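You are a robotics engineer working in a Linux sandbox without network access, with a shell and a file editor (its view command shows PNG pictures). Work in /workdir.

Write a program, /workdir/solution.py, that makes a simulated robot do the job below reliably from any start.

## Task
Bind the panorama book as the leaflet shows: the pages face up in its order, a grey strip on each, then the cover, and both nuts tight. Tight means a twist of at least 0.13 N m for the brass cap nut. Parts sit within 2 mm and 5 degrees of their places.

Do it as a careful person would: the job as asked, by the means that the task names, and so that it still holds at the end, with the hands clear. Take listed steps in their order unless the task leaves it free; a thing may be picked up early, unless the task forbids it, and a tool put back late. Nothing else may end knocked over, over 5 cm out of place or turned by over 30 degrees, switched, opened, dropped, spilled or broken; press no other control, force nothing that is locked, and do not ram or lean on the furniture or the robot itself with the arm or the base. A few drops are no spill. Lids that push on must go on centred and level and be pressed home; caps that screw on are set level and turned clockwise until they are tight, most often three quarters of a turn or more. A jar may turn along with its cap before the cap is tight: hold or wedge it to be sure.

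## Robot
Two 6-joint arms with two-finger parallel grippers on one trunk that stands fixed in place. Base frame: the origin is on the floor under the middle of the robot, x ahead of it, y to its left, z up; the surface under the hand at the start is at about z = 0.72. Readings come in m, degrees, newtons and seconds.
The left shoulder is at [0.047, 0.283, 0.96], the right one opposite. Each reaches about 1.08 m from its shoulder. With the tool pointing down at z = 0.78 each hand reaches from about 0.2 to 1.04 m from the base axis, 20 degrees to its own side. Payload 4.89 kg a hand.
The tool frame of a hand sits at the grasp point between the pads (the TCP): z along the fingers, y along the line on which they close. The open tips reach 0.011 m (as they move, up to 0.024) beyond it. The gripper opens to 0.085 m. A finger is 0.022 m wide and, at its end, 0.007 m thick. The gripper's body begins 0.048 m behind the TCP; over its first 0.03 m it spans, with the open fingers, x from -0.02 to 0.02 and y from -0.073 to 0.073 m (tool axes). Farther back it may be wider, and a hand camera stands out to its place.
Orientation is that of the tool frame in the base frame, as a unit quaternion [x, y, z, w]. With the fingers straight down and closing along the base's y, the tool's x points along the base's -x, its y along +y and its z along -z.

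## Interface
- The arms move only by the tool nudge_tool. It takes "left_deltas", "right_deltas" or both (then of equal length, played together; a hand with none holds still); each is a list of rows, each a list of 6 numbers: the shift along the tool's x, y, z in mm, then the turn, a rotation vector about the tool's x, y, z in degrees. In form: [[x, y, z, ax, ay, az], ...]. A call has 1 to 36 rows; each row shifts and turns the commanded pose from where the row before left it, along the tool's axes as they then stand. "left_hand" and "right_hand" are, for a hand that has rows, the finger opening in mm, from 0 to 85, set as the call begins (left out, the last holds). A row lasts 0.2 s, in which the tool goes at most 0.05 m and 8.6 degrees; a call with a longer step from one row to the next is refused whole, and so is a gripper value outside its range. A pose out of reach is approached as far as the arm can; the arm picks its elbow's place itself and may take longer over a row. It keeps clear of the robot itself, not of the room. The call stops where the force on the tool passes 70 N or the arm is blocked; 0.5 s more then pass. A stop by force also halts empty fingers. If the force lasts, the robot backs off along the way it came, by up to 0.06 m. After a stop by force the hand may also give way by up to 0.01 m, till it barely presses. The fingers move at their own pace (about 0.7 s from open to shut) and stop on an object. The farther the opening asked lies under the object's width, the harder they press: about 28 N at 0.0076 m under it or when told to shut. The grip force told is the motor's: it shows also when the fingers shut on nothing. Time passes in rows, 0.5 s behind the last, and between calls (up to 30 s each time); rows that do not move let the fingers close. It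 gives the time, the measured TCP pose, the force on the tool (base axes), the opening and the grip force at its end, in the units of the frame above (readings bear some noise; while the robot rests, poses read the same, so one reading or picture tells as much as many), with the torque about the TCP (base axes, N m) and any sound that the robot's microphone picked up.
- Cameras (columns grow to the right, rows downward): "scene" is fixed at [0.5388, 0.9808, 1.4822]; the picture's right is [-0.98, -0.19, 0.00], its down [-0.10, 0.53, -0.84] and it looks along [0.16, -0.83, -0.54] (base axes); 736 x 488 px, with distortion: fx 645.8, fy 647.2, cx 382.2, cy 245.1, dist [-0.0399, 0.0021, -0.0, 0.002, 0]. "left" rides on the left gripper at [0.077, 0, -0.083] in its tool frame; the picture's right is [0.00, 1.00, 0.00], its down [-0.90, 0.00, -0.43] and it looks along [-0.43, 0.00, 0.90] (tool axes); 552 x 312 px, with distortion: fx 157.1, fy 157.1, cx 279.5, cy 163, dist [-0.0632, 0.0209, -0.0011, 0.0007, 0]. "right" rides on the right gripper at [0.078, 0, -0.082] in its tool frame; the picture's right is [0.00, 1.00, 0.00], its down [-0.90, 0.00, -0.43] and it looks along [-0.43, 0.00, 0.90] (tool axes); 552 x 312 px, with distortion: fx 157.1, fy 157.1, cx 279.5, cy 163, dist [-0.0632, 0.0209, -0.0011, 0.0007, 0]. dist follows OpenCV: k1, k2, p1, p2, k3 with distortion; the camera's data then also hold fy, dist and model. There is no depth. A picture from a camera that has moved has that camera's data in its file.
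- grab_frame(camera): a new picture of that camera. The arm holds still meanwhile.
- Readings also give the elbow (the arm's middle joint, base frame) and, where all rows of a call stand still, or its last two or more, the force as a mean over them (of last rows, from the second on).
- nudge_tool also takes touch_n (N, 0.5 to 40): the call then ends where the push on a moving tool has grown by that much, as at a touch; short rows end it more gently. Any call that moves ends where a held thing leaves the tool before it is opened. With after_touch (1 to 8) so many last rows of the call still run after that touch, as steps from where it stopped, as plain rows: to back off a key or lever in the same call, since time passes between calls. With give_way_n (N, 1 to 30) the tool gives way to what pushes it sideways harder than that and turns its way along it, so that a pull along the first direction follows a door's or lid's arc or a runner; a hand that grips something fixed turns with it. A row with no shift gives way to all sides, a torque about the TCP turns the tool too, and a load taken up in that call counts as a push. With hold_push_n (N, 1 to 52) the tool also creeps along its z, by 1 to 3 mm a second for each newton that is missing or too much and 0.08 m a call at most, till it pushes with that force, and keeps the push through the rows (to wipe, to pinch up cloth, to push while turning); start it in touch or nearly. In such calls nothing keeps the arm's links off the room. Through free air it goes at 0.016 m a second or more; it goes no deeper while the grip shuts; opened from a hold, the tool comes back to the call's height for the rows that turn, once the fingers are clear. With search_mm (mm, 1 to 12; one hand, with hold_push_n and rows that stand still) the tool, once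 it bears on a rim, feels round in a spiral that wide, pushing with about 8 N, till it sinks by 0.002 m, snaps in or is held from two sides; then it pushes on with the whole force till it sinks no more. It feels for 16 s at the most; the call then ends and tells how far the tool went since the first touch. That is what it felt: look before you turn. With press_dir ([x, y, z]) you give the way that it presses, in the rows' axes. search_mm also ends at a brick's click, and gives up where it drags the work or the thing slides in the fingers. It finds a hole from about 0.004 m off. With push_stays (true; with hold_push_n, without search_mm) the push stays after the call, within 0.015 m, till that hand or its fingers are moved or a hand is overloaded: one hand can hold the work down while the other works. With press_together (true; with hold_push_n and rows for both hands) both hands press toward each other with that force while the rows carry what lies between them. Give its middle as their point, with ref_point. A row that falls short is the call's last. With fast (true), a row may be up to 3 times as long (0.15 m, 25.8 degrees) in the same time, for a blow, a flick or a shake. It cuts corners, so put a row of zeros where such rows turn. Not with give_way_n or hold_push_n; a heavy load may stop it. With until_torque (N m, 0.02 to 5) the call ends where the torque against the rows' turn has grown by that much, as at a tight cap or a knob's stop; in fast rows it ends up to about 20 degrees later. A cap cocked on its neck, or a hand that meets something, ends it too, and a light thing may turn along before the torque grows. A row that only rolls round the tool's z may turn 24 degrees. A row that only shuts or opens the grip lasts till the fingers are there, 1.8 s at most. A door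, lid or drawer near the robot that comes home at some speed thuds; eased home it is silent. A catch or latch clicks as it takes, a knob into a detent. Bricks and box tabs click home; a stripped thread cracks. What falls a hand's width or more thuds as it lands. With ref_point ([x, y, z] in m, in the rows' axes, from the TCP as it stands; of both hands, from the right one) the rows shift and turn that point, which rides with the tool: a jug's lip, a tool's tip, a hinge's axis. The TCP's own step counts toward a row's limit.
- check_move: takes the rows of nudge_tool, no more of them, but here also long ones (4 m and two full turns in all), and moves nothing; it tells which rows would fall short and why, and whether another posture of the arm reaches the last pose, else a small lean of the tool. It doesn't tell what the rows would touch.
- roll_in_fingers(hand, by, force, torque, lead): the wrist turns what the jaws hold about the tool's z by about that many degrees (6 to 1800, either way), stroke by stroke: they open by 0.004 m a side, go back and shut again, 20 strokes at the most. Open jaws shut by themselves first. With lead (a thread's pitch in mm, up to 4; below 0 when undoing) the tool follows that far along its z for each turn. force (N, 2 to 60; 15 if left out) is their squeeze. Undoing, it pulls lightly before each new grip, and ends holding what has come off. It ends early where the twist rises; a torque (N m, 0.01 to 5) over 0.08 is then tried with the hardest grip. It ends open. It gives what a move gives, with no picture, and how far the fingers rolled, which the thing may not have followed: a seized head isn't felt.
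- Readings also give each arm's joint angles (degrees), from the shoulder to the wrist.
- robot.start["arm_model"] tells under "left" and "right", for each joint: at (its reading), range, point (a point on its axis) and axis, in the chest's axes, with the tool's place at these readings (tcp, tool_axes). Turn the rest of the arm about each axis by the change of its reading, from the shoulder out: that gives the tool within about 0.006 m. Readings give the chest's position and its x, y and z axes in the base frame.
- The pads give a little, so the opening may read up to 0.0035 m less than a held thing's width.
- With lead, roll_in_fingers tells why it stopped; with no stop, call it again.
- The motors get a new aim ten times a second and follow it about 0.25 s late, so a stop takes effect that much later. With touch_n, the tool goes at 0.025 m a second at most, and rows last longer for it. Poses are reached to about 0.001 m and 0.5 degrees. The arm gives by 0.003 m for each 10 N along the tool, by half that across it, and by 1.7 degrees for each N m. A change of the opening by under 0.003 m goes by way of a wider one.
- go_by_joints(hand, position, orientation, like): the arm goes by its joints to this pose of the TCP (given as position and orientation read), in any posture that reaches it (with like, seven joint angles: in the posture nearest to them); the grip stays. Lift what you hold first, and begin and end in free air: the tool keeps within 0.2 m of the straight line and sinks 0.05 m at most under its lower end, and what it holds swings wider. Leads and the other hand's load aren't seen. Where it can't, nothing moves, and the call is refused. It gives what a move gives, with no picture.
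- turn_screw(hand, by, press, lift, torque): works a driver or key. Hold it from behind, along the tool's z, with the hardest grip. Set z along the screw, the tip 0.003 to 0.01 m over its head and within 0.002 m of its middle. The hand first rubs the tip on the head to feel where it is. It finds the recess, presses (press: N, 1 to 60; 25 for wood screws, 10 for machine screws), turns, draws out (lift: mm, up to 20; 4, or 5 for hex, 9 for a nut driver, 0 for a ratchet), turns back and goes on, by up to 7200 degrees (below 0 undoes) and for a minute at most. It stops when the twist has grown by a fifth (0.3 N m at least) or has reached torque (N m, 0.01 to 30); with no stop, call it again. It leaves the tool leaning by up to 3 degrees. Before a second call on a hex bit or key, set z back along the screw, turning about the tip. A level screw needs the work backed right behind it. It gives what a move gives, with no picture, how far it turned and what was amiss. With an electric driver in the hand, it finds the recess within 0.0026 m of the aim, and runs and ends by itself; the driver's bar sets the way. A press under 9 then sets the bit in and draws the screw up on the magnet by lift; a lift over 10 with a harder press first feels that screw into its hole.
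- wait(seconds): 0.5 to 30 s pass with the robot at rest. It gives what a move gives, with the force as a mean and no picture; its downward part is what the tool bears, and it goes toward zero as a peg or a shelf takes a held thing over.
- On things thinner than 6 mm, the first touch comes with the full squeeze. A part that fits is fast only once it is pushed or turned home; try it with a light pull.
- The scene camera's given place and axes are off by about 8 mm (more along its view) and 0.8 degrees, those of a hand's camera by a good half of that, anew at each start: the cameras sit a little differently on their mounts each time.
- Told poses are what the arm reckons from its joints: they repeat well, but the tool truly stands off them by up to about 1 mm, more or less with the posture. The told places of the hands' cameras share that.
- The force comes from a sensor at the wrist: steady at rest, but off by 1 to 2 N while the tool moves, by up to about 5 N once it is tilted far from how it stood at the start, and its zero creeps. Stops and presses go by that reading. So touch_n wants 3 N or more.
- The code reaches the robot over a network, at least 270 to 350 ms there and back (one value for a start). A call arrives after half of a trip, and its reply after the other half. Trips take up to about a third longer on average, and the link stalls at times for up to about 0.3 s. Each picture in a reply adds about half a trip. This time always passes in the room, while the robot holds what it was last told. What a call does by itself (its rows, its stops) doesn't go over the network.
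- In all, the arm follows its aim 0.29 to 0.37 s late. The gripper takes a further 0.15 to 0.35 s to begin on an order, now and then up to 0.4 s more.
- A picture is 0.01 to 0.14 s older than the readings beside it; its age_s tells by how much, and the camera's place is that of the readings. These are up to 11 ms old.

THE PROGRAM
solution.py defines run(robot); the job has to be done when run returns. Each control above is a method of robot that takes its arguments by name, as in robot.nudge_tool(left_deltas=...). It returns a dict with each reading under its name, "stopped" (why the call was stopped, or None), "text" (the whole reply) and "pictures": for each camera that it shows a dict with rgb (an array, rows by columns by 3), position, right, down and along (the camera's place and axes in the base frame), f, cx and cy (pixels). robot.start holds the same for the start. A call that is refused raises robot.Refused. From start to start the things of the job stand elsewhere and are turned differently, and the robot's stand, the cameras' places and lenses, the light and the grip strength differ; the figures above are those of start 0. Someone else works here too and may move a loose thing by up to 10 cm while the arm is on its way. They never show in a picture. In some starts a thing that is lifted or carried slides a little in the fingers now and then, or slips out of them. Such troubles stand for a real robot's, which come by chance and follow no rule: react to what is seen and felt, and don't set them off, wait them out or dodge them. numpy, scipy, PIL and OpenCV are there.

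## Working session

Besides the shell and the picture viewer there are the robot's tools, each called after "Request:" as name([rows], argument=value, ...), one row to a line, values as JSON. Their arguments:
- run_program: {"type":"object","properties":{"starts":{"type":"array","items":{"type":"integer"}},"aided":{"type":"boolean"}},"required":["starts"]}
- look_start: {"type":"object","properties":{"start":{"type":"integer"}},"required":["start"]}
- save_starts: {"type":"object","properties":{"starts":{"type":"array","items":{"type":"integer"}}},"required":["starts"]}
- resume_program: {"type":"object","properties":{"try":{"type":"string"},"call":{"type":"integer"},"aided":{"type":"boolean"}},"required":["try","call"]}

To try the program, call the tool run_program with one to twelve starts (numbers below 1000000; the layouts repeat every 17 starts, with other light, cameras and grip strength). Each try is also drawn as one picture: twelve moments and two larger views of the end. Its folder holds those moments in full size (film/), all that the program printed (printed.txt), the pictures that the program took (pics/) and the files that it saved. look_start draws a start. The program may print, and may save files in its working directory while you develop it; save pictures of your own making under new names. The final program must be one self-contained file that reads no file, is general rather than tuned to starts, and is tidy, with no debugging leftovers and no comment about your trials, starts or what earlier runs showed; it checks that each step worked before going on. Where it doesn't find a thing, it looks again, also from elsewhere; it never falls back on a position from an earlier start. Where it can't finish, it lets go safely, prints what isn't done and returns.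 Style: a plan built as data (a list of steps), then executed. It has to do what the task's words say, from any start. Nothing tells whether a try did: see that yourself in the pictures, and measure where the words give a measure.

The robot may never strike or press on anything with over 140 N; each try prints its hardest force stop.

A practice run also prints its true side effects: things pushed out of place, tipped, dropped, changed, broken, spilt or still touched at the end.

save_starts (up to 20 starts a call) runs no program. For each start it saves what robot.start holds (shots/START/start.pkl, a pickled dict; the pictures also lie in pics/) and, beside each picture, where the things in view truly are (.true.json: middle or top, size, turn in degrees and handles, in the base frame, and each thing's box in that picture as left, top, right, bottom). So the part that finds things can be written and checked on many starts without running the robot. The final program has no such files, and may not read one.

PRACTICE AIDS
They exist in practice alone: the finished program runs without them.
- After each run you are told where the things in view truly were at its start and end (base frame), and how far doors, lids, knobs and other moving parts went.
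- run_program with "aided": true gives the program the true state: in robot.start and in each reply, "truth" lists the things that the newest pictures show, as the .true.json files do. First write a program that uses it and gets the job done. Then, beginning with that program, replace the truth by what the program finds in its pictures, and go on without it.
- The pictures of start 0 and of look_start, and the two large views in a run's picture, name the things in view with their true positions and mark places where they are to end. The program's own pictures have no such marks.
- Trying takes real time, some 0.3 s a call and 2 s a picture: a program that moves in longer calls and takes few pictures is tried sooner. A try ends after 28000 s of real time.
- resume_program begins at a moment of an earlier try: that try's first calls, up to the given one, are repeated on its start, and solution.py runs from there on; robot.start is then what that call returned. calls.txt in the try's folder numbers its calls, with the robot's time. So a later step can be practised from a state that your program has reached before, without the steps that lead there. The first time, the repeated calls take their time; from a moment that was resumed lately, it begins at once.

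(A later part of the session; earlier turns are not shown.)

```bash
cd /workdir; sed -n 1,380p src/50_job.py
```

```text
# ----------------------------------------------------------------------- moving about, looking

PARK = {"left": tool_pose((500, 600, 1020), 0), "right": tool_pose((500, -600, 1020), 0)}
# Where each camera looks down from to survey the table: x, y, yaw and outward lean.
SURVEY = {"right": ((600, -430, 0, 0), (740, -430, 0, 0), (840, -430, 0, 15), (830, -170, 0, 18),
                    (730, -170, 0, 0), (600, -170, 0, 0), (720, -290, 90, 0), (760, -160, -90, 0)),
          "left": ((600, 280, 0, 0), (740, 280, 0, 0), (840, 280, 0, 15), (810, 50, 0, 22),
                   (720, 50, 0, 0), (600, 50, 0, 0), (720, 40, 90, 0), (760, 220, -90, 0))}
# Each new survey is made from elsewhere: its shift in x and y, and its height.
SURVEY_SHIFTS = ((0, 0, 975), (-20, 60, 960), (10, -50, 990))
WIDE = 85.0


def fmt(matrix):  # DEV
    return "(%.1f %.1f %.1f | %.1f %.1f %.1f)" % (*matrix[:3, 3], *np.degrees(untwist(matrix)[3:]))  # DEV


class Lookout:
    """Moves the two hands over the table and keeps the scene up to date."""

    def __init__(self, robot):
        self.robot = robot
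        self.arms = [Arm(robot, side) for side in ("right", "left")]
        self.scene, self.books, self.surveys = None, {}, 0

    def relief(self, without=None):
        """The heights of all things but one; a strip that it hides may as well stick in it as lie under it."""
        things = self.scene.things + self.scene.stack + list(self.scene.fixed.values()) if self.scene else []
        return Relief([replace(thing, pose=shifted(thing.pose, UP * 3)) if without and thing.under == without.kind else thing
                       for thing in things if thing is not without])

    def travel(self, arm, target, opening=None):
        """Takes the hand to the target, no higher over the things than it has to go."""
        for other in self.arms:
            if other is not arm:
                self.park(other)
        points = np.vstack([gripper_points(width) for width in (arm.opening, opening or arm.opening)]
                           + ([apply(arm.load.hold, arm.load.shape.sole)] if arm.load else []))
        relief = self.relief()
        for back, rise in itertools.product((0, 40, 120), range(0, 160, 10)):
            height = (max if arm.load else min)(arm.aim[2, 3], target[2, 3]) + rise
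            first, second = (arm.drawn_in(shifted(end, (-back, 0, max(height - end[2, 3], 0)))) for end in (arm.aim, target))
            room = relief.room([first] + arm.between(first, second, 6.0, 3.0), points, 4)
            if room.min() > 12 or (len(room) < 6 and room.min() > max(2, min(room[0], room[-1]) - 1)):
                break
        arm.move(first, second, target, opening=opening, step=30.0 if arm.load else 44.0)

    def park(self, arm):
        if distance(arm.aim, PARK[arm.side]) > 20:
            arm.move(arm.drawn_in(shifted(arm.aim, (-20, 0, max(0, 900 - arm.aim[2, 3]))), 10), PARK[arm.side])

    def viewpoints(self, arm, centre, yaw):
        """Two poses from which the hand's camera sees a place well."""
        relief = self.relief()
        for back, lean, turned in itertools.product((0, 50, 120, 250), np.radians(range(0, 46, 5)), (0, 180)):
            outward = arm.outward(centre)
            frame = twist(np.r_[centre - back * outward, lean * np.cross(outward, UP)]) @ turn("z", yaw + turned)
            tools = [frame @ pose((52, y, 78)) @ FINGERS_DOWN for y in (-55, 55)]
            rooms = relief.room(tools, gripper_points(WIDE), 4)
            tools = [shifted(tool, UP * max(0, 14 - room)) for tool, room in zip(tools, rooms)]
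            if rooms.min() > -60 and all(arm.reaches(tool, 6) for tool in tools):
                return sorted(tools, key=lambda tool: distance(tool, arm.aim))
        raise Trouble("there is no place to look from")

    def look_from(self, arm, tools):
        views = []
        for tool in tools:
            self.travel(arm, tool, WIDE)
            views.append(arm.look())
        return views

    def inspect(self, arm, thing, yaw=None):
        yaw = yaw_and_lean(arm.aim)[0] if yaw is None else yaw
        views = self.look_from(arm, self.viewpoints(arm, thing.centre, yaw))
        self.scene.review(thing, views)
        print("inspect", arm.side[0], thing.kind, thing.centre.round(), "->", [(t.centre.round(1).tolist(), round(slope(t.pose)), round(t.score, 2)) for t in self.scene.things if t.closeups is views])  # DEV
        return views

    def sweep(self, arm):
        tools = []
        for x, y, yaw, lean in SURVEY[arm.side]:
            place = np.array([x, y, 0.0]) + SURVEY_SHIFTS[self.surveys % len(SURVEY_SHIFTS)]
            tool = tool_pose((0, 0, 0), yaw, np.radians(lean) * np.cross(arm.outward(place), UP)[:2])
            tools.append(arm.drawn_in(shifted(tool, place - (tool @ arm.camera.told)[:3, 3]), 8))
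        return self.look_from(arm, tools)

    def survey(self):
        """Looks over the whole table; the first time, it also calibrates the cameras and finds the book."""
        sweeps = [self.sweep(arm) for arm in self.arms]
        views = sum(sweeps, [])
        self.surveys += 1
        if not self.scene:
            for arm, own in zip(self.arms, sweeps):
                arm.camera.calibrate(own)
            scene = Scene(views)
            if "book" not in scene.fixed:
                raise Trouble("the book is not to be seen")
            self.scene = scene
        self.scene.update(views)
        print("survey", [(t.kind[:3], *t.centre[:2].round().astype(int).tolist(), round(t.score, 1)) for t in self.scene.things])  # DEV
        if not self.books:
            self.measure_book()

    def measure_book(self):
        """Measures the book with each arm that can work on it, from where it will do that."""
        for arm in self.arms[::-1]:
            book = self.scene.fixed["book"]
            tools = [book.pose @ turn("z", flip) @ pose((0, y, POST + 26)) @ FINGERS_DOWN for flip in (0, 180) for y in (-35, 35)]
            tools = [arm.drawn_in(tool, 6) for tool in tools]
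            if max(np.linalg.norm((tool - book.pose)[:2, 3]) for tool in tools) < 80:
                views = self.look_from(arm, tools)
                if self.scene.stack:
                    book = Thing("book", self.posts_in(views, book.pose), book.score)
                else:
                    book = measure(book, views, 0.5)
                self.scene.fixed["book"], self.books[arm.side] = book, book.pose
                self.scene.search_wedged(views)
                print("book", arm.side, fmt(book.pose), "%.2f" % book.score, fmt(inverse(book.pose) @ self.posts_in(views, book.pose)))  # DEV
        if not self.books:
            raise Trouble("the book is out of reach")

    def posts_in(self, views, book):
        """The book's pose, going by what is left to be seen of its posts."""
        shape = copy.copy(SHAPES["book"])
        shape.set_edges(posts(self.scene.level))
        return fit_edges(shape, book, views, shape.play * SLIDING)


# ---------------------------------------------------------------------------- handling the parts

SQUEEZE = 5.5
# How far a held part may lie from where it is thought to be: if all went well, and if it slid.
HELD_PLAY = np.r_[2.0, 0.3, 0.7, np.radians((1.0, 0.5, 0.3))]
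SLID_PLAY = np.r_[5.0, 0.4, 3.0, np.radians((3.0, 6.0, 0.4))]
# What detours cost, on the scale of the grasps.
RELAY, DRAG, ASIDE, RETRY = 6.0, 11.0, 14.0, 4.0
# The push that keeps the book in its jig (N), and how far an arm gives sideways (mm for each N).
HOLD_DOWN, GIVE = 35.0, 0.45


@dataclass
class Load:
    """A held part: its pose in the tool frame as last seen, and as it was when it last moved there."""
    kind: str
    width: float
    hold: np.ndarray
    anchor: np.ndarray

    @property
    def shape(self):
        return SHAPES[self.kind]


@dataclass
class Move:
    """The next thing to do to a loose part: to take it by a grasp, with the other hand as a brace or not, or to drag it by a shift."""
    cost: float
    arm: Arm
    thing: Thing
    tool: np.ndarray
    grasp: Grasp = None
    brace: np.ndarray = None
    shift: np.ndarray = None


class Handler(Lookout):
    """Gets parts into a hand, by way of moving them or others first if it has to."""

    def __init__(self, robot):
        super().__init__(robot)
        self.failures = []

    def fetch(self, kind, takers, usable):
        """Ends with a part of this kind in one of the takers' hands, held in a usable way."""
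        surveyed = False
        for _ in range(14):
            move = self.next_move(kind, usable)
            if not surveyed and (not move or (move.cost > DRAG and len(self.scene.of_kind(kind)) < self.missing(kind))):
                self.survey()
                surveyed = True
            elif not move:
                break
            elif not move.thing.seen_by(move.arm.camera):
                self.inspect(move.arm, move.thing, yaw_and_lean(move.tool)[0])
            elif not move.grasp:
                self.drag(move)
            elif move.brace is not None:
                self.unwedge(move)
            else:
                self.pick(move.arm, move.grasp)
                if move.thing.kind == kind and usable(move.arm, move.arm.load, self.relief()):
                    self.failures.clear()
                    return move.arm
                self.put_down(move.arm, takers if move.thing.kind == kind else self.arms)
        raise Trouble(f"found no {kind} part that can be taken")

    def missing(self, kind):
        return {"strip": len(PAGE_ORDER), "nut": 2}.get(kind, 1) - sum(thing.kind == kind for thing in self.scene.stack)

    def next_move(self, kind, usable):
        """The cheapest move toward taking such a part; what lies on the book goes first."""
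        things = self.scene.on_book() or self.scene.of_kind(kind)
        moves = [move for thing in things for move in self.moves(thing, usable if thing.kind == kind else None)]
        print("  moves", [(m.thing.kind[:3], int(m.thing.centre[1]), m.arm.side[0], "g" if m.grasp else "d", round(m.cost, 1)) for m in sorted(moves, key=lambda m: m.cost)[:4]])  # DEV
        return min(moves, key=lambda move: move.cost, default=None)

    def moves(self, thing, usable, depth=0):
        """What can be done to take a thing, or to clear the way to it."""
        if self.scene.holder(thing):
            return self.braced_moves(thing)
        others = self.scene.lying_on(thing) if depth < 2 else []
        moves = [] if others else self.own_moves(thing, usable)
        if not others and not depth and all(move.cost > ASIDE for move in moves):
            others = [other for other in self.scene.of_kind(*RISE)
                      if other is not thing and Relief([other]).room(levelled(thing.pose, TABLE), thing.shape.sole, 12) < -1]
            if not thing.closeups:
                tool = tool_pose(thing.centre, heading(thing.pose))
                moves.append(Move(ASIDE, max(self.arms, key=lambda arm: arm.posture(tool)[0]), thing, tool))
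        return moves + [replace(move, cost=move.cost + ASIDE) for other in others for move in self.moves(other, None, depth + 1)]

    def retries(self, tool, radius=12):
        return RETRY * sum(distance(tool, failed) < radius for failed in self.failures)

    def ranked(self, options):
        """The grasps with their costs, the cheapest first. Failures count most against the very spot."""
        costs = [grasp.cost + self.retries(grasp.tool) + self.retries(grasp.tool, 100) / 2 for grasp in options]
        return sorted(zip(costs, options), key=lambda pair: pair[0])

    def braced_moves(self, strip):
        """For each arm, the best grasp of a wedged strip that leaves room for the other hand on the book."""
        relief, moves = self.relief(strip), []
        options, shift = self.ranked(grasps(strip, relief)), strip.pose[:3, :3] @ way_out(strip, self.scene.holder(strip))
        for arm in self.arms:
            braces, wrist = self.braces(self.helper(arm)), (0, 0, -arm.hand_length, 1)
            for cost, grasp in options if len(braces) else ():
                fitting = braces[((grasp.tool - braces) @ wrist)[:, 1] * np.sign(arm.base[1]) > 150]
                way = [shifted(grasp.tool, shift * share) for share in np.linspace(0, 1, 8)]
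                if len(fitting) and relief.room(way, gripper_points(grasp.width), 0).min() > -2:
                    fitting = fitting[np.minimum(clearances(fitting, way[0]), clearances(fitting, way[-1])) > 25]
                    if len(fitting) and arm.reaches(way[0], 20) and arm.reaches(way[-1], 20):
                        moves.append(Move(cost - strip.seen_by(arm.camera), arm, strip, grasp.tool, grasp, fitting[0], shift))
                        break
        return moves

    def own_moves(self, thing, usable):
        relief, whole = self.relief(thing), self.relief()
        options, moves = self.ranked(grasps(thing, relief) + pinches(thing, relief)), []
        for arm in self.arms:
            bias = (8 * max(0.0, 0.65 - thing.score) - 0.002 * arm.posture(tool_pose(thing.centre, 0))[0]
                    - 1.0 * thing.seen_by(arm.camera)
                    - 1.0 * any(lies_on(thing, other) for other in self.scene.of_kind(*RISE) if other is not thing))
            best = None
            for cost, grasp in options:
                if best and cost + bias >= best.cost:
                    break
                if arm.reaches(grasp.tool, 6):
                    direct = not usable or usable(arm, Load(thing.kind, grasp.width, grasp.hold, grasp.hold), whole)
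                    if direct or not best:
                        best = Move(cost + bias + RELAY * (not direct), arm, thing, grasp.tool, grasp)
            if not best or best.cost > DRAG:
                moves += [replace(move, cost=move.cost + bias + self.retries(move.tool)) for move in self.drags(arm, thing, relief)]
            moves += [best] if best else []
        return moves

    def drags(self, arm, thing, relief):
        """The shortest way, if there is one, to slide a part to where the fingers get round it."""
        shape = thing.shape
        flat = levelled(thing.pose, apply(thing.pose, shape.corners)[:, 2].min())
        if thing.kind == "nut" or abs(thing.pose[2, 0]) > 0.25:
            return []
        for length, angle in itertools.product((20, 35, 50, 70, 95, 120, 145), sorted(range(-180, 180, 15), key=lambda a: abs(abs(a) - 90))):
            shift = length * (flat @ turn("z", angle))[:3, 0]
            end = shifted(flat, shift)
            way = [shifted(flat, shift * share) for share in np.linspace(5 / length, 1, length // 5)]
            takes = [end @ pose((2.5 * pitch, 0, 25)) @ turn("y", pitch) @ FINGERS_DOWN for pitch in (0, -14, 14)]
            if (relief.room(way, shape.sole, 0).min() > -2.5 and relief.room(end, finger_zone(thing.kind), 2) > -2.5
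                    and self.scene.inside_table(apply(end, shape.sole)[None]).mean() > 15
                    and any(other.posture(take)[0] > 15 for other in self.arms for take in takes)):
                for lean, x, y, flip in itertools.product(np.radians(range(0, 41, 8)), (0, -15, 15, -30, 30), (0, -3, 3, -5, 5), (0, 180)):
                    point = apply(thing.pose, (x, y, shape.top))
                    tool = (tool_pose(point + UP * 11 * np.sin(lean), heading(flat) + flip, lean * np.cross(arm.outward(point), UP)[:2])
                            @ pose((0, 0, -tip_reach(0))))
                    tools = [shifted(tool, shift * share) for share in np.linspace(0, 1, 8)]
                    if arm.reaches(tools[0], 6) and arm.reaches(tools[-1], 6) and relief.room(tools, gripper_points(0), 2).min() > 0.5:
                        return [Move(DRAG + length / 50 + lean, arm, thing, tool, shift=shift)]
        return []

    def drag(self, move):
        """Sets the shut fingers on a part and slides it along."""
        arm, thing = move.arm, move.thing
        print("drag", thing.kind, arm.side, fmt(thing.pose), move.shift.round(), fmt(inverse(thing.pose) @ move.tool @ FINGERS_DOWN))  # DEV
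        self.failures.append(move.tool)
        self.travel(arm, arm.drawn_in(shifted(move.tool, UP * 25)), 0)
        self.home_in(arm, shifted(move.tool, UP * 12), 1.0)
        touched = arm.feel(shifted(arm.aim, -UP * 20), slow=14)
        print("  touch", touched, fmt(inverse(move.tool) @ arm.measured()))  # DEV
        if touched:
            arm.bear_down(6, shifted(arm.aim, move.shift))
            print("  dragged", fmt(inverse(move.tool) @ arm.measured()), arm.force.round(1), arm.reading["stopped"])  # DEV
            thing.pose = shifted(thing.pose, move.shift)
        arm.lift(25)
        self.forget_closeups()
        self.inspect(arm, thing)

    def forget_closeups(self):
        for thing in self.scene.things:
            thing.closeups = ()

    def home_in(self, arm, target, tolerance=0.45):
        """Brings the tool, or the holes of the part that it holds, right over their places."""
        for slack in (0.0, 0.0, 0.1, 0.2, 0.35, 0.5, np.inf):
            view = arm.look()
            hold, points = np.eye(4), [(0, 0, tip_reach(arm.opening))]
            if arm.load:
                self.see_load(arm, view)
                hold, points = arm.load.hold, hole_places(arm.load.kind)
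            errors = apply(view.tool @ hold, points) - apply(target, points)
            print("    home", errors.round(1).tolist())  # DEV
            if max(np.linalg.norm(errors[:, :2], axis=1).max(), np.abs(errors[:, 2]).max() - 0.8) < tolerance + slack:
                return
            correction = untwist(inverse(view.tool) @ target @ inverse(hold))
            arm.move(arm.aim @ twist(correction * np.r_[np.where(np.abs(correction[:3]) < 2, 0.7, 1), 0.8, 0.8, 0.8]))

    def pick(self, arm, grasp):
        self.close_on(arm, grasp, self.approach(arm, grasp))
        self.lift_off(arm, grasp.thing)

    def approach(self, arm, grasp):
        """Brings the open fingers over a part, with a last look on the way. Returns the pose to close them in."""
        thing = grasp.thing
        print("pick", thing.kind, arm.side, fmt(thing.pose), "%.2f" % thing.score, "cost %.1f w %.0f/%.0f" % (grasp.cost, grasp.width, grasp.opening), grasp.lands, fmt(inverse(grasp.hold) @ FINGERS_DOWN))  # DEV
        self.forget_closeups()
        self.travel(arm, arm.drawn_in(grasp.tool @ pose((0, 0, -25))), grasp.opening)
        views = self.scene.masked([arm.look()], thing)
        place = fit_edges(thing.shape, thing.pose, views, thing.shape.play * SLIDING)
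        shown, score = rate(Thing(thing.kind, place), views)
        print("  last look", fmt(inverse(thing.pose) @ place), "%.2f %.2f" % (shown, score))  # DEV
        if distance(place, thing.pose) > 3 or (shown > 0.4 and score < 0.5 * min(thing.score, 1)):
            raise Trouble(f"the {thing.kind} part has moved")
        tool = place @ inverse(thing.pose) @ grasp.tool
        self.failures.append(tool)
        if grasp.opening - grasp.width < 5 or grasp.width == STRIP:
            self.home_in(arm, tool @ pose((0, 0, -18)), 0.5)
        else:
            arm.move(tool @ pose((0, 0, -18)))
        return tool

    def close_on(self, arm, grasp, tool):
        """Lowers the open fingers and closes them; where their tips meet something, they keep in touch with it."""
        growth = tip_reach(grasp.width) - tip_reach(grasp.opening)
        goal = arm.aim @ pose((0, 0, 18))
        if arm.feel(goal @ pose((0, 0, (growth + 4) * grasp.lands)), slow=11):
            print("  touch", fmt(inverse(tool) @ arm.measured()), "growth %.1f" % growth)  # DEV
            arm.press()
            print("  press", fmt(inverse(tool) @ arm.measured()), arm.force.round(1))  # DEV
            if growth - (inverse(tool) @ arm.measured())[2, 3] > (2.5 if grasp.lands else 4):
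                raise Trouble("the fingers came down on something")
            arm.press(grasp.width - SQUEEZE)
        else:
            arm.move(goal @ pose((0, 0, 1.5 * grasp.lands)))
            print("  no touch", fmt(inverse(tool) @ arm.measured()), "growth %.1f" % growth)  # DEV
            arm.grip(grasp.width - SQUEEZE)
        hold = shifted(grasp.hold, (inverse(arm.measured()) @ tool)[:3, 3] * (1, 0, 1))
        print("  grip %.1f" % arm.opening, arm.grip_force, fmt(inverse(tool) @ arm.measured()), arm.force.round(1))  # DEV
        arm.load = Load(grasp.thing.kind, grasp.width, hold, hold)
        if not arm.holds:
            arm.load = None
            arm.grip(grasp.opening)
            raise Trouble(f"the fingers missed the {grasp.thing.kind} part")

    def lift_off(self, arm, thing):
        self.scene.things.remove(thing)
        arm.lift(25, step=6.0)
        if arm.load.width > STRIP:
            self.see_load(arm, arm.look())
        self.failures.pop()

    def helper(self, arm):
```

```bash
cd /workdir; sed -n 380,760p src/50_job.py; cat dev/mk.py dev/rec.py dev/ed.py dev/lg.sh
```

```text
    def helper(self, arm):
        return self.arms[arm is self.arms[0]]

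    def braces(self, arm):
        """The poses in which this arm's shut fingers can hold the book down, the most central and upright first."""
        book, side, relief = self.scene.fixed["book"].pose, np.sign(arm.base[1]), self.relief()
        top = max(page.pose[2, 3] for page in self.scene.stack if page.kind in PAGE_ORDER) + PAGE
        tools = []
        for aside, lean, forward, yaw in lattice((0, 15, 30, 45), (10, 20, 30, 38), (0, 15), (-90, 90, 0, 180)):
            point = np.r_[apply(book, (aside * side * np.sign(book[1, 0]), -4, 0))[:2], top + 11 * np.sin(np.radians(lean))]
            tools.append(tool_pose(point, yaw, np.radians((-side * lean, -forward))) @ pose((0, 0, -tip_reach(0))))
        rooms = relief.room([shifted(tool, UP * 5) for tool in tools], gripper_points(0), 3)
        return np.array([tool for tool, room in zip(tools, rooms) if room > 0 and arm.reaches(shifted(tool, UP * 30), 6) and arm.reaches(tool, 6)])

    def unwedge(self, move):
        """Draws a strip out of the bound page that it sticks in, or part of the way, while the other hand holds the book down."""
        arm, helper, strip, free = move.arm, self.helper(move.arm), move.thing, False
        tool = self.approach(arm, move.grasp)
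        unloaded = arm.force, arm.torque
        self.close_on(arm, move.grasp, tool)
        try:
            arm.grip(0)
            self.hold_book(helper, move.brace)
            free = self.draw(arm, unit(move.shift), *unloaded)
        finally:
            strip.pose = arm.measured() @ arm.load.hold
            if not free:
                arm.load = None
                arm.follow(arm.path(arm.measured(), step=3.0), lag=30)
                arm.grip(move.grasp.opening)
                arm.lift(25)
        helper.lift(25)
        self.park(helper)
        if free:
            self.lift_off(arm, strip)
            self.put_down(arm, self.arms)
            self.measure_book()
        else:
            self.inspect(arm, strip)

    def hold_book(self, arm, brace):
        above = shifted(brace, UP * 25)
        print("  brace", fmt(brace), fmt(inverse(self.scene.fixed["book"].pose) @ brace @ pose((0, 0, 24))), clearances([brace], self.helper(arm).aim).round())  # DEV
        arm.move(arm.drawn_in(shifted(above, (0, 150 * np.sign(arm.base[1]), 60))), above, opening=0)
        if not arm.feel(shifted(brace, -UP * 8), slow=16):
            raise Trouble("the helping hand did not meet the book")
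        arm.bear_down(HOLD_DOWN, *[arm.aim] * 4, push_stays=True)

    def draw(self, arm, way, force_zero, torque_zero):
        """Keeps up as hard a pull, along the held strip and across it, as the grip can bear. Tells whether it came free."""
        axes = levelled(arm.aim, 0)[:3, :2].T
        ways = np.where(axes @ way < 0, -1, 1)[:, None] * axes
        wanted = np.minimum(ways @ way * (60, 45), (min(0.68 * arm.grip_force, 24), 35))
        bearable, turned, trail = 0.013 * arm.grip_force, 0.0, [arm.measured()]
        print("  draw", way, wanted.round(1), force_zero, torque_zero)  # DEV
        while len(trail) < 15 or (distance(trail[-1], trail[-15]) > 1.5 and distance(trail[-1], trail[0]) < 120):
            pull, torque = ways @ (force_zero - arm.force), arm.torque - torque_zero
            if len(trail) > 3 and np.linalg.norm(pull) < 4.5:
                return True
            lack = np.minimum(wanted - pull, (10, 25 * (bearable - abs(torque))))
            yielding = np.clip(turned + 8 * torque, -12, 12) - turned
            turned += yielding
            target = pose(arm.aim[:3, 3] + GIVE * lack @ ways, turn("z", yielding)[:3, :3] @ arm.aim[:3, :3])
            ways = apply(turn("z", yielding), ways)
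            stop = arm.follow(arm.path(target, step=2.0) + [target] * 30, lag=30)
            trail.append(arm.measured())
            if len(trail) < 14 or len(trail) % 5 == 0: print("   ", len(trail), (ways @ (force_zero - arm.force)).round(1), "%.2f %.1f" % (arm.torque - torque_zero, turned), (trail[-1] - trail[0])[:3, 3].round(1), "%.1f" % arm.opening, arm.reading[self.helper(arm).side + "_wrist_force"], stop)  # DEV
            if stop or not arm.holds:
                break
        return False

    def see_load(self, arm, view):
        """Measures how the part lies in the fingers."""
        load = arm.load
        if not arm.holds:
            raise Trouble(f"the {load.kind} part is not in the fingers")
        start = view.tool @ load.anchor
        play = load.shape.play > 0
        place = fit_edges(load.shape, start, [view], HELD_PLAY * play, (2.5, 2))
        slid = settle(Thing(load.kind, start), [view], SLID_PLAY * play).pose
        slid = fit_edges(load.shape, slid, [view], SLID_PLAY * play)
        met = [edges_met(load.shape, p, view) for p in (place, slid)]  # DEV
        print("    held", fmt(inverse(start) @ place), fmt(inverse(start) @ slid), "met %.0f %.0f" % tuple(met), "%.2f" % rate(Thing(load.kind, place), [view])[1])  # DEV
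        if load.kind == "nut":
            place = slid
        elif edges_met(load.shape, slid, view) > edges_met(load.shape, place, view) + 3:
            place, load.anchor = slid, inverse(view.tool) @ slid
        load.hold = inverse(view.tool) @ place

    def free_places(self, kind):
        """Level poses in which a part can lie by itself, each with a cost."""
        yaws = range(0, 360, 30)
        places = [(3.0, pose((x, y, TABLE)) @ turn("z", yaw)) for x, y, yaw in lattice(range(620, 921, 15), range(-390, 391, 15), yaws)]
        for rest, flip in itertools.product(self.scene.of_kind(*RESTS), (0, 180)):
            places += [(2.0, rest.pose @ pose((x, y, BOARD)) @ turn("z", flip + 90)) for x, y in lattice(range(-30, 31, 10), range(-40, 41, 20))]
            if kind != "nut":
                places += [(0.0, rest.pose @ pose((0, y, RAIL)) @ turn("z", flip)) for y in range(-75, 76, 10)]
        poses = np.array([place for _, place in places])
        points = np.vstack([SHAPES[kind].sole, finger_zone(kind)])
        free = (self.relief().room(poses, points, 5) > -0.5) & (np.abs(poses[:, 1, 3]) < 400)
        return [places[k] for k in np.flatnonzero(free)
                if self.scene.inside_table(apply(poses[k], SHAPES[kind].corners)[None]).min() > 8]

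    def put_down(self, arm, takers):
        """Lays the held part where it is easy to take again for one of these arms."""
        load, relief = arm.load, self.relief()
        roll = np.degrees(np.arctan2(load.hold[2, 1], -load.hold[2, 2]))
        tilt = turn("x", np.clip(roll, -25, 25) - roll)
        points = np.vstack([apply(load.hold, load.shape.corners), gripper_points(load.width + 10, load.width)])
        for _, place in sorted(self.free_places(load.kind), key=lambda pair: pair[0] + distance(pair[1], arm.aim) / 100):
            tool = shifted(place @ tilt, UP * -apply(tilt, load.shape.corners)[:, 2].min()) @ inverse(load.hold)
            raised = max(0.0, -relief.room(tool, points, 2))
            if (raised < 6 and arm.reaches(shifted(tool, UP * 20), 6) and arm.reaches(tool, 6)
                    and any(taker.posture(tool_pose(place[:3, 3] + UP * 25, 0))[0] > 25 for taker in takers)):
                break
        else:
            raise Trouble(f"there is no room to lay the {load.kind} part down")
        print("put down", load.kind, fmt(place), "roll %.0f raised %.1f" % (roll, raised))  # DEV
        self.travel(arm, shifted(tool, UP * (raised + 15)))
        if load.width > STRIP:
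            self.see_load(arm, arm.look())
        if arm.feel(shifted(arm.aim, -UP * 14.5), slow=10):
            arm.lift(1.5)
        self.let_go(arm, place)

    def let_go(self, arm, place):
        """Opens the fingers and lifts them off a part that is to come to lie in this pose."""
        thing = Thing(arm.load.kind, place, 0.7)
        self.scene.things.append(thing)
        width, arm.load = arm.load.width, None
        arm.grip(width + 9)
        arm.lift(30)
        return thing

    def recover(self):
        """Frees the hands after a mishap, and looks for a part that has fallen."""
        for arm in self.arms:
            if arm.aim[2, 3] < TABLE + 130:
                arm.follow(arm.path(arm.drawn_in(shifted(arm.aim, UP * 30)), step=6.0))
            if arm.holds:
                self.put_down(arm, self.arms)
            elif arm.load:
                thing = Thing(arm.load.kind, levelled(arm.aim @ arm.load.hold, TABLE))
                thing.pose = shifted(thing.pose, -UP * self.relief().room(thing.pose, thing.shape.sole, 0))
                arm.load = None
                self.scene.things.append(thing)
                self.inspect(arm, thing)


# ----------------------------------------------------------------------------------- binding

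HOVER = POST + 3
NUT_WIDTH = 2 * NUT_RADIUS
STROKE = 320.0
SEATED_TORQUE, HOME_TORQUE, PROOF_TORQUE = 0.08, 0.22, 0.15


def hole_places(kind):
    if kind == "nut":
        return np.zeros((1, 3))
    return lattice((-HOLE_X, HOLE_X), [0 if kind == "strip" else HOLE_Y], [0])


def seats(book, kind, height):
    """The poses in which a flat part fits on the posts, with its underside this far over the back cover."""
    if kind == "strip":
        return [book @ pose((0, HOLE_Y, height)) @ turn("z", flip) for flip in (0, 180)]
    return [book @ pose((0, 0, height))]


class Binder(Handler):
    """The steps of the plan."""

    def __init__(self, robot):
        super().__init__(robot)
        self.nuts = {}

    def way_in(self, arm, load, relief):
        """For a part held like this: its pose over the posts, and how far it can be lowered from there."""
        ways = []
        for seat in seats(self.books[arm.side], load.kind, HOVER) if arm.side in self.books else ():
            tool = seat @ inverse(load.hold)
            if tool[2, 2] < -0.6 and abs(tool[2, 1]) < 0.2 and arm.reaches(tool, 6):
                drop = min(relief.room(tool, gripper_points(load.width + 9, load.width), 2), HOVER - self.scene.level) - 0.7
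                if drop > max(8, HOVER - self.scene.level - 12) and arm.reaches(shifted(tool, -UP * drop), 6):
                    ways.append((-arm.posture(tool)[0], len(ways), seat, drop))
        return min(ways)[2:] if ways else None

    def thread(self, part):
        if any(self.bind(thing) for thing in self.scene.of_kind(part) if thing.score > 0.6):
            return
        arm = self.fetch(part, [arm for arm in self.arms if arm.side in self.books], self.way_in)
        seat = self.lower_on_posts(arm)
        thing = self.let_go(arm, seat)
        for _ in range(2):
            thing.closeups = self.look_from(arm, self.viewpoints(arm, thing.centre, yaw_and_lean(arm.aim)[0] + 90 * bool(thing.closeups)))
            seen = measure(Thing(part, seat), thing.closeups, 0)
            thing.pose, thing.score = seen.pose, seen.score
            if thing.score > 0.45 and self.bind(thing):
                self.scene.search_wedged(thing.closeups)
                return
        self.scene.review(thing, thing.closeups)
        raise Trouble(f"the {part} part does not lie on the posts")

    def lower_on_posts(self, arm):
        for _ in range(4):
            way = self.way_in(arm, arm.load, self.relief())
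            if not way:
                break
            hover, drop = way
            self.travel(arm, arm.drawn_in(shifted(hover, UP * 6) @ inverse(arm.load.hold)))
            self.home_in(arm, hover)
            touched = arm.feel(shifted(arm.aim, -UP * 8), slow=9)
            view = arm.look()
            self.see_load(arm, view)
            holes = hole_places(arm.load.kind)
            sunk = apply(view.tool @ arm.load.hold, holes) - apply(hover, holes)
            print("  down", touched, sunk.round(1).tolist(), arm.force.round(1))  # DEV
            if sunk[:, 2].max() < -5.5 and np.abs(sunk[:, :2]).max() < 2.5:
                touched = arm.feel(shifted(arm.aim, -UP * max(1.0, drop + sunk[:, 2].mean())), slow=10)
                print("  seated", touched, "%.1f" % drop, fmt(inverse(hover) @ arm.measured() @ arm.load.hold), arm.force.round(1))  # DEV
                return shifted(hover, UP * (self.scene.level - HOVER))
            arm.lift(6 - sunk[:, 2].min(), step=3.0)
        self.put_down(arm, self.arms)
        self.measure_book()
        raise Trouble("the holes did not take the posts")

    def bind(self, thing):
        """Counts a part as bound if close views show it lying in its place on the posts."""
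        holes = hole_places(thing.kind)
        for arm in self.arms:
            if arm.side in self.books and thing.seen_by(arm.camera):
                for seat in seats(self.books[arm.side], thing.kind, self.scene.level):
                    errors = np.abs(apply(thing.pose, holes) - apply(seat, holes)).max(0)
                    if errors[0] < 20: print("  seat", errors.round(1), "%.2f" % thing.score)  # DEV
                    if np.all(errors < (3.5, 3.5, 6)):
                        self.scene.things.remove(thing)
                        self.scene.stack.append(Thing(thing.kind, seat))
                        return True
        return False

    def over_post(self, arm, post, height):
        """The tool upright over a post, with its tips this far over the back cover and the wrist wound back."""
        tool = tool_pose(apply(self.books[arm.side], hole_places("cover")[post] + UP * (height + tip_reach(NUT_WIDTH))), 0)
        return tool @ turn("z", arm.posture(tool)[1] - STROKE / 2)

    def turners(self, post):
        """The arms that have reach and room to turn a nut on a post, the best first."""
        arms, relief = [], self.relief()
        for arm in (arm for arm in self.arms if arm.side in self.books):
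            tools = [self.over_post(arm, post, HOVER + 3) @ turn("z", angle) for angle in range(0, 360, 10)]
            if arm.reaches(self.over_post(arm, post, self.scene.level), 4) and relief.room(tools, gripper_points(NUT_WIDTH + 9), 2).min() > 0:
                arms.append((-arm.posture(tools[0])[0], len(arms), arm))
        if not arms:
            raise Trouble("the post is out of reach")
        return [arm for *_, arm in sorted(arms)]

    def screw(self, post):
        if post not in self.nuts:
            self.start_nut(post)
        for _ in range(9):
            arm = self.take_nut(post, NUT_WIDTH - SQUEEZE)
            if arm.roll(STROKE, 23, hold_push_n=3, until_torque=SEATED_TORQUE):
                break
            print("  stroke", (arm.measured() - self.over_post(arm, post, self.scene.level))[:3, 3].round(1), arm.force.round(1), arm.torque)  # DEV
        self.leave_nut(arm)

    def start_nut(self, post):
        """Sets a nut level on a post and gives it its first turn under a light push."""
        turners = self.turners(post)
        arm = self.fetch("nut", turners, lambda arm, load, relief: arm in turners and slope(load.hold) < 1.5)
        seat = (pose(apply(self.books[arm.side], hole_places("cover")[post] + UP * self.scene.level))
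                @ turn("z", heading(self.over_post(arm, post, 0) @ arm.load.hold)))
        hover = shifted(seat, UP * (HOVER - self.scene.level))
        self.travel(arm, arm.drawn_in(shifted(hover, UP * 6) @ inverse(arm.load.hold)))
        self.home_in(arm, hover)
        if distance(arm.load.hold, arm.load.anchor) > 2.2:
            raise Trouble("the nut has slid in the fingers")
        if not arm.feel(shifted(arm.aim, -UP * 9), slow=10):
            raise Trouble("the nut did not meet the post")
        print("  nut touch", (arm.measured() @ arm.load.hold - hover)[:3, 3].round(1), arm.force.round(1))  # DEV
        axis = pose((arm.aim @ arm.load.hold)[:3, 3])
        binds = arm.follow([axis @ turn("z", -angle) @ inverse(axis) @ arm.aim for angle in np.linspace(0, 300, 37)],
                           hold_push_n=4, until_torque=0.1)
        arm.aim = arm.measured()
        print("  nut start", binds, (arm.measured() @ arm.load.hold - hover)[:3, 3].round(1), arm.force.round(1))  # DEV
        if binds:
            arm.roll(arm.posture(arm.aim)[1] - STROKE / 2 - 6, 8)
            raise Trouble("the nut binds on the post")
        arm.load = None
        self.nuts[post] = Thing("nut", seat)
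        self.scene.stack.append(self.nuts[post])

    def take_nut(self, post, opening):
        """Takes a new grip on the nut on a post, with the wrist wound back. Returns the arm."""
        arm = min(self.turners(post), key=lambda arm: distance(arm.aim, self.nuts[post].pose) > 100)
        tool = self.over_post(arm, post, self.scene.level + 5)
        if distance(arm.aim, tool) > 12:
            self.travel(arm, arm.drawn_in(shifted(tool, UP * 22)), NUT_WIDTH + 9)
            self.home_in(arm, shifted(tool, UP * 18), 1.0)
            if arm.feel(shifted(arm.aim, -UP * 18), slow=12):
                raise Trouble("the fingers came down on the nut")
        else:
            arm.grip(NUT_WIDTH + 9)
            arm.roll(arm.posture(arm.aim)[1] - STROKE / 2, 23)
            arm.aim = arm.measured()
            arm.move(tool)
        arm.grip(opening)
        if abs(arm.opening - NUT_WIDTH) > 2:
            nut = self.nuts.pop(post)
            self.scene.stack.remove(nut)
            arm.load = Load("nut", NUT_WIDTH, inverse(tool) @ nut.pose, np.eye(4))
            self.inspect(arm, self.let_go(arm, nut.pose))
            raise Trouble("the nut has come off the post")
        return arm

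    def tighten(self, post):
        """Turns a nut home with the hardest grip, then checks with a new grip that it bears enough twist."""
        for _ in range(2):
            stop = self.take_nut(post, 0).roll(70, 4, until_torque=HOME_TORQUE)
            print("  home", stop)  # DEV
            if stop:
                break
        arm = self.take_nut(post, 0)
        stop = arm.roll(60, 2.5, until_torque=PROOF_TORQUE)
        print("  proof %.0f" % arm.posture(arm.measured())[1], arm.grip_force, arm.torque, stop)  # DEV
        self.leave_nut(arm)
        if "torque" not in (stop or ""):
            raise Trouble("the nut does not get tight")

    def leave_nut(self, arm):
        arm.grip(NUT_WIDTH + 9)
        arm.lift(25)

    def withdraw(self):
        for arm in self.arms:
            self.park(arm)


ATTEMPTS = 10


def attempt(job, step):
    """Tries a step till it works. Returns the last trouble if it never does."""
    action, last = getattr(job, step["do"]), None
    for _ in range(ATTEMPTS):
        try:
            if last:
                job.recover()
            return action(**{name: value for name, value in step.items() if name != "do"})
        except (Trouble, job.robot.Refused) as trouble:
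            print("TROUBLE", trouble)  # DEV
            last = trouble
    return last


def execute(job, steps):
    for index, step in enumerate(steps):
        checkpoint(job, step)  # DEV
        trouble = attempt(job, step)
        if trouble:
            attempt(job, {"do": "recover"})
            attempt(job, {"do": "withdraw"})
            print(f"Stopped: {trouble}. Not done:", "; ".join(" ".join(map(str, left.values())) for left in steps[index:]))
            return
    print("The book is bound.")


def run(robot):
    execute(Binder(robot), PLAN)
"""mk.py [run call] [extra.py]: builds solution.py; with run+call it resumes from that checkpoint."""
import sys,glob,pickle,base64,zlib
a=sys.argv[1:]; s=''.join(open(f).read() for f in sorted(glob.glob('/workdir/src/*.py')))
extra=[x for x in a if x.endswith('.py')]; a=[x for x in a if not x.endswith('.py')]
if a==['final']:
    s=''.join(l for l in s.splitlines(True) if not l.rstrip().endswith('# DEV'))
    while '\n\n\n\n' in s: s=s.replace('\n\n\n\n','\n\n\n')
else:
    if a:
        C=pickle.load(open(sorted(glob.glob('/workdir/runs/'+a[0]+'*'))[0]+'/ck.pkl','rb'))
        s+='\nimport base64,zlib,pickle\nCK=pickle.loads(zlib.decompress(base64.b64decode(%r)))\n'%base64.b64encode(zlib.compress(C[int(a[1])]))
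        s+='def run(robot):\n    execute(restore(robot,CK),PLAN[CK["index"]:])\n'
    for x in extra: s+=open('/workdir/dev/'+x).read()
    s+=open('/workdir/dev/rec.py').read()
open('/workdir/solution.py','w').write(s); compile(s,'solution.py','exec')

# ---- DEV ----
import pickle as _pk, time as _tm, sys as _sys, traceback as _tb
np.set_printoptions(precision=2,suppress=True,linewidth=200,legacy='1.25')
class Rec:
    def __init__(s,r):
        s._r=r; s.start=r.start; s.Refused=r.Refused; s.log=[('start',{},s._strip(r.start),'')]; s.tag=''; s.truth={}; s._note(r.start)
    def _note(s,r):
        for t in r.get('truth') or []: s.truth[(t['name'],tuple(t['centre']))]=t
    def _strip(s,r):
        r=dict(r); r['pictures']={c:{k:v for k,v in p.items() if k!='rgb'} for c,p in (r.get('pictures') or {}).items()}; return r
    def __getattr__(s,n):
        f=getattr(s._r,n)
        def g(**k):
            r=f(**k); s._note(r); s.log.append((n,k,s._strip(r),s.tag)); return r
        return g
_CK={}
def checkpoint(job,step):
    sc=job.scene; n=len(job.robot.log)-1; print('== step',*step.values())
    if sc is None: return
    T=lambda L:[(t.kind,t.pose,t.score,(),t.under) for t in L]
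    _CK[n]=_pk.dumps(dict(step=step,index=next((i for i,p in enumerate(PLAN) if p is step),None),
        arms={a.side:({k:(vars(v) if k=='load' and v else v) for k,v in vars(a).items() if k not in('robot','camera','reading')},{k:v for k,v in vars(a.camera).items() if k!='rays'}) for a in job.arms},
        nuts={k:sc.stack.index(v) for k,v in job.nuts.items()}, job={k:v for k,v in vars(job).items() if k not in('robot','arms','scene','nuts')}, stack=T(sc.stack),
        things=T(sc.things),fixed={k:(t.kind,t.pose,t.score) for k,t in sc.fixed.items()},origin=sc.overview.origin,table=np.minimum(sc.table,255).astype(np.uint8)))
def restore(robot,ck):
    job=Binder.__new__(Binder); job.robot=robot; job.failures=[]; job.surveys=1; vars(job).update({k:v for k,v in ck['job'].items() if k!='level'}); job.arms=[]
    for side,(av,cv) in ck['arms'].items():
        a=Arm.__new__(Arm); a.load=None; vars(a).update(av); a.robot=robot; a.reading=robot.start
        if a.load: a.load=Load(**a.load)
        a.camera=Camera(dict(position=(0,0,0),right=(1,0,0),down=(0,1,0),along=(0,0,1),f=cv['focal'][0],fy=cv['focal'][1],cx=cv['centre'][0],cy=cv['centre'][1],dist=cv['dist'],rgb=np.zeros(cv['shape'])),np.eye(4)); vars(a.camera).update(cv); job.arms.append(a)
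    sc=job.scene=Scene.__new__(Scene); sc.stack=[Thing(*t) for t in ck['stack']]; sc.things=[Thing(*t) for t in ck['things']]; sc.fixed={k:Thing(*t) for k,t in ck['fixed'].items()}
    job.nuts={k:sc.stack[v] for k,v in ck.get('nuts',{}).items()}
    sc.overview=Chart.__new__(Chart); sc.overview.origin=ck['origin']; sc.table=ck['table'].astype(np.float32)
    return job
_run=run
def run(robot):
    rec=Rec(robot); out=_sys.stdout; f=open('out.txt','w'); t0=_tm.time(); c0=_tm.process_time()
    class W:
        def write(s,t): f.write(t if t=='\n' or t==' ' or not s.nl else '[%d] '%(len(rec.log)-1)+t); s.nl=t.endswith('\n')
        def flush(s): pass
        nl=True
    _sys.stdout=W()
    try: _run(rec)
    except SystemExit: pass
    except Exception: f.write(_tb.format_exc())
    finally:
        _sys.stdout=out; f.close(); _pk.dump(rec.log,open('rec.pkl','wb')); _pk.dump(_CK,open('ck.pkl','wb'))
        print(open('out.txt').read()[-150:],'real %.0f cpu %.0f'%(_tm.time()-t0,_tm.process_time()-c0))
def sub(f,a,b,n=1):
    f='/workdir/src/'+f; s=open(f).read(); assert s.count(a)>=1,(f,a); assert n==0 or s.count(a)==n,(f,a,s.count(a)); open(f,'w').write(s.replace(a,b))
def between(f,a,b,new):
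    f='/workdir/src/'+f; s=open(f).read(); assert s.count(a)==1,(f,a,s.count(a)); i=s.index(a); j=s.index(b,i+1) if b else len(s); open(f,'w').write(s[:i]+new+s[j:])
#!/bin/bash
# lg.sh RUN [from to]: brief or full log
d=$(ls -d /workdir/runs/$1* | head -1)
if [ -z "$2" ]; then grep -E 'TROUBLE|drag |put down|pick |Stop|bound|Error|search|survey' $d/out.txt | sed -E 's/\| [-0-9. ]+\)/)/g; s/\.[0-9]+//g' | cut -c1-${W:-105}
else awk -F'[][]' -v a=$2 -v b=$3 '$2>=a && $2<=b' $d/out.txt | cut -c1-${W:-190}; fi
```

```bash
cd /workdir/dev; cat rl.py t17.py; ls; ls ../runs | tail -30
```

```text
from ds import *
def runlog(d):
    d=d if d.startswith('/') else sorted(glob.glob('/workdir/runs/'+d+'*'))[0]
    L=pickle.load(open(d+'/rec.pkl','rb')); fs=sorted(f for f in glob.glob(d+'/pics/*.png') if not os.path.basename(f).startswith('000_'))
    idx=[n for n,l in enumerate(L) if l[0]=='grab_frame']
    if len(fs)>len(idx): fs=fs[len(L[0][2]['pictures']):]
    return d,L,dict(zip(idx,fs))
def show(d,calls,crop=(130,430,20,312),k=2,n=3,name='a'):
    d,L,P=runlog(d); I=[]
    for c in calls:
        c=max(i for i in P if i<=c); im=cv2.resize(rd(P[c])[crop[2]:crop[3],crop[0]:crop[1]],None,fx=k,fy=k,interpolation=cv2.INTER_CUBIC)
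        im=(255*(im/255.)**0.75).astype(np.uint8); cv2.putText(im,str(c),(4,18),0,0.6,(0,255,255),2); I.append(im)
    save(name,grid(I,n))
def calls(d,a,b):
    d,L,P=runlog(d)
    for n in range(a,min(b+1,len(L))):
        name,k,r,_=L[n]
        if name=='grab_frame': print(n,'look',k['camera']); continue
        h=k.get('hand') or ('left' if 'left_deltas' in k else 'right'); D=np.array(k.get(h+'_deltas',[[0]*6]))
        print(n,name[:5],h[0],len(D),D.sum(0).round(1),{a:b for a,b in k.items() if 'deltas' not in a},'t%.1f'%r['t'],(np.array(r[h+'_position'])*1000).round(1),'w%.1f g%.0f'%(r[h+'_gripper_width']*1000,r[h+'_grip_force']),r[h+'_wrist_force'],(r['stopped'] or '')[:60])
if __name__=='__main__':
    if sys.argv[1]=='show': show(sys.argv[2],list(map(int,sys.argv[3:])))
    if sys.argv[1]=='full': show(sys.argv[2],list(map(int,sys.argv[3:])),(0,552,0,312),1.4,2)
    if sys.argv[1]=='truth':
        d,L,P=runlog(sys.argv[2])
        for c in map(int,sys.argv[3:]):
            c=max(i for i in P if i<=c); print(c,[(k[:5],*(x.round().astype(int).tolist()),round(t['yaw']),round(t['tilt'])) for k,x,t in truth_of(L[c][2].get('truth') or []) if k not in RESTS+('leaflet',)])
    if sys.argv[1]=='calls': calls(sys.argv[2],int(sys.argv[3]),int(sys.argv[4]))
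def ckload(d,call=None):
    C=pickle.load(open(d+'/ck.pkl','rb')); n=max([k for k in C if call is None or k<=call] or [min(C)]); return n,pickle.loads(C[n])
_ns={}; exec(open('/workdir/dev/rec.py').read().split('_CK={}')[1].split('_run=run')[0],globals())
class FakeRobot: pass
def jobat(d,call=None):
    d,L,P=runlog(d); n,ck=ckload(d,call); r=FakeRobot(); r.start=L[0][2]; job=restore(r,ck); cams={a.side:a.camera for a in job.arms}
    def view(c):
        h=L[c][1]['camera']; p=dict(L[c][2]['pictures'][h]); p['rgb']=rd(P[c]); last=next(L[i][2] for i in range(c,-1,-1) if 'left_position' in L[i][2])
        v=View(p,cams[h],last[h+'_gripper_width']*1000,meas(last,h)[:3,3]); v.call=c; v.side=h; return v
    return job,view,L,P
from ds import *
import builtins
class FakeRobot:
    class Refused(Exception): pass
R=pickle.load(open('cache/ref.pkl','rb'))
import ds; ds.checkpoint=lambda *a:None
class Dry(Binder):
    def travel(s,arm,target,opening=None):
        if not arm.reaches(target,0): s.notes.append('UNREACH%.0f'%arm.posture(target)[0])
        arm.aim=target
    def inspect(s,arm,thing,yaw=None):
        s.viewpoints(arm,thing.centre,yaw or 0); v=FakeRobot(); v.camera=arm.camera; thing.closeups=[v]; s.n+=1; return [v]
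    def see_load(s,*a): pass
    def survey(s): s.notes.append('SURVEY')
    def posts_in(s,v,b): return b
    def pick(s,arm,g):
        s.forget_closeups(); s.scene.things.remove(g.thing); arm.load=Load(g.thing.kind,g.width,g.hold,g.hold); arm.aim=g.tool
        s.notes.append('%s%s%.0f'%(g.thing.kind[:3],arm.side[0].upper(),g.cost)+('w%.0f'%g.width if g.width not in(16,18,56) else ''))
    def drag(s,m):
        t=m.thing; t.pose=shifted(levelled(t.pose,apply(t.pose,t.shape.corners)[:,2].min()),m.shift); s.notes.append('DRAG%s%s'%(t.centre.round(),m.shift.round())); s.forget_closeups()
    def let_go(s,arm,place):
        t=Thing(arm.load.kind,place,0.7); s.scene.things.append(t); arm.load=None
        if overlap(t,s.scene.fixed['book'])<0.5: s.notes.append('PUT%s'%place[:3,3].round())
        return t
    def thread(s,part):
        arm=s.fetch(part,[a for a in s.arms if a.side in s.books],s.way_in); seat=shifted(s.way_in(arm,arm.load,s.relief())[0],UP*(s.scene.level-HOVER)); arm.load=None; s.scene.stack.append(Thing(part,seat))
    def home_in(s,*a): pass
    def screw(s,post):
        T=s.turners(post); s.notes.append('T'+''.join('%s%.0f'%(a.side[0],a.posture(s.over_post(a,post,31))[0]) for a in T)); arm=s.fetch('nut',T,lambda a,l,r:a in T and slope(l.hold)<1.5); arm.load=None
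        s.scene.stack.append(Thing('nut',pose(apply(s.books[arm.side],hole_places('cover')[post]+UP*31))))
    def tighten(s,post): s.turners(post)
Arm.follow=lambda *a,**k:None; Arm.feel=lambda *a,**k:False; Arm.look=lambda s:None; Arm.move=lambda *a,**k:None
_p=print
for L in map(int,sys.argv[1:]) if sys.argv[1:] else range(17):
    r=FakeRobot(); r.start=pickle.load(open('/workdir/shots/0/start.pkl','rb')); job=Dry(r); job.notes=[]; job.n=0
    c='cache/table%d.pkl'%L
    if not os.path.exists(c):
        V,cams,T,_=load(L); ch=Chart([v for h in V for v in V[h] if v.tag=='survey']); pickle.dump((ch.origin,ch.table()),open(c,'wb'))
    sc=job.scene=Scene.__new__(Scene); sc.overview=Chart.__new__(Chart); sc.overview.origin,sc.table=pickle.load(open(c,'rb')); sc.stack=[]
    things=[Thing(k,p,0.9) for k,p,_ in R[L]]; sc.fixed={t.kind:t for t in things if t.kind in HIDING}; sc.things=[t for t in things if t.kind not in HIDING]
    job.books={a.side:sc.fixed['book'].pose for a in job.arms if L!=5 or a.side=='right'}
    t0=time.time(); builtins.print=lambda *a,**k:job.notes.append(' '.join(map(str,a))) if a[0].startswith(('TROU','Stop')) else None
    try: execute(job,PLAN[1:])
    except SystemExit: pass
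    finally: builtins.print=_p
    builtins.print=_p; print(L,'%.0fs'%(time.time()-t0),job.n,' '.join(job.notes),flush=True)
cache
collect.py
ds.py
e1.py
e2.py
e3.py
e4.py
e5.py
e6.py
e6_base.py
e7.py
ed.py
exp_base.py
lg.sh
map.py
mk.py
mount0.pkl
mount3.pkl
mount5.pkl
mount6.pkl
rec.py
rl.py
sheet.py
src_019
src_025
src_027
src_v1
t1.py
t10.py
t11.py
t12.py
t13.py
t14.py
t15.py
t16.py
t17.py
t18.py
t19.py
t2.py
t20.py
t21.py
t22.py
t23.py
t24.py
t25.py
t26.py
t27.py
t28.py
t29.py
t3.py
t30.py
t31.py
t32.py
t33.py
t34.py
t4.py
t5.py
t6.py
t7.py
t8.py
t9.py
v0.py
016_start2
017_start2
018_start2
019_start34
019_start35
019_start37
019_start38
019_start40
019_start41
019_start42
019_start43
020_start34
021_start34
022_start34
023_start34
024_start34
025_start34
026_start34
027_start36
027_start39
027_start44
027_start45
027_start47
027_start48
027_start49
027_start50
027_start51
027_start57
027_start58
027_start59
```

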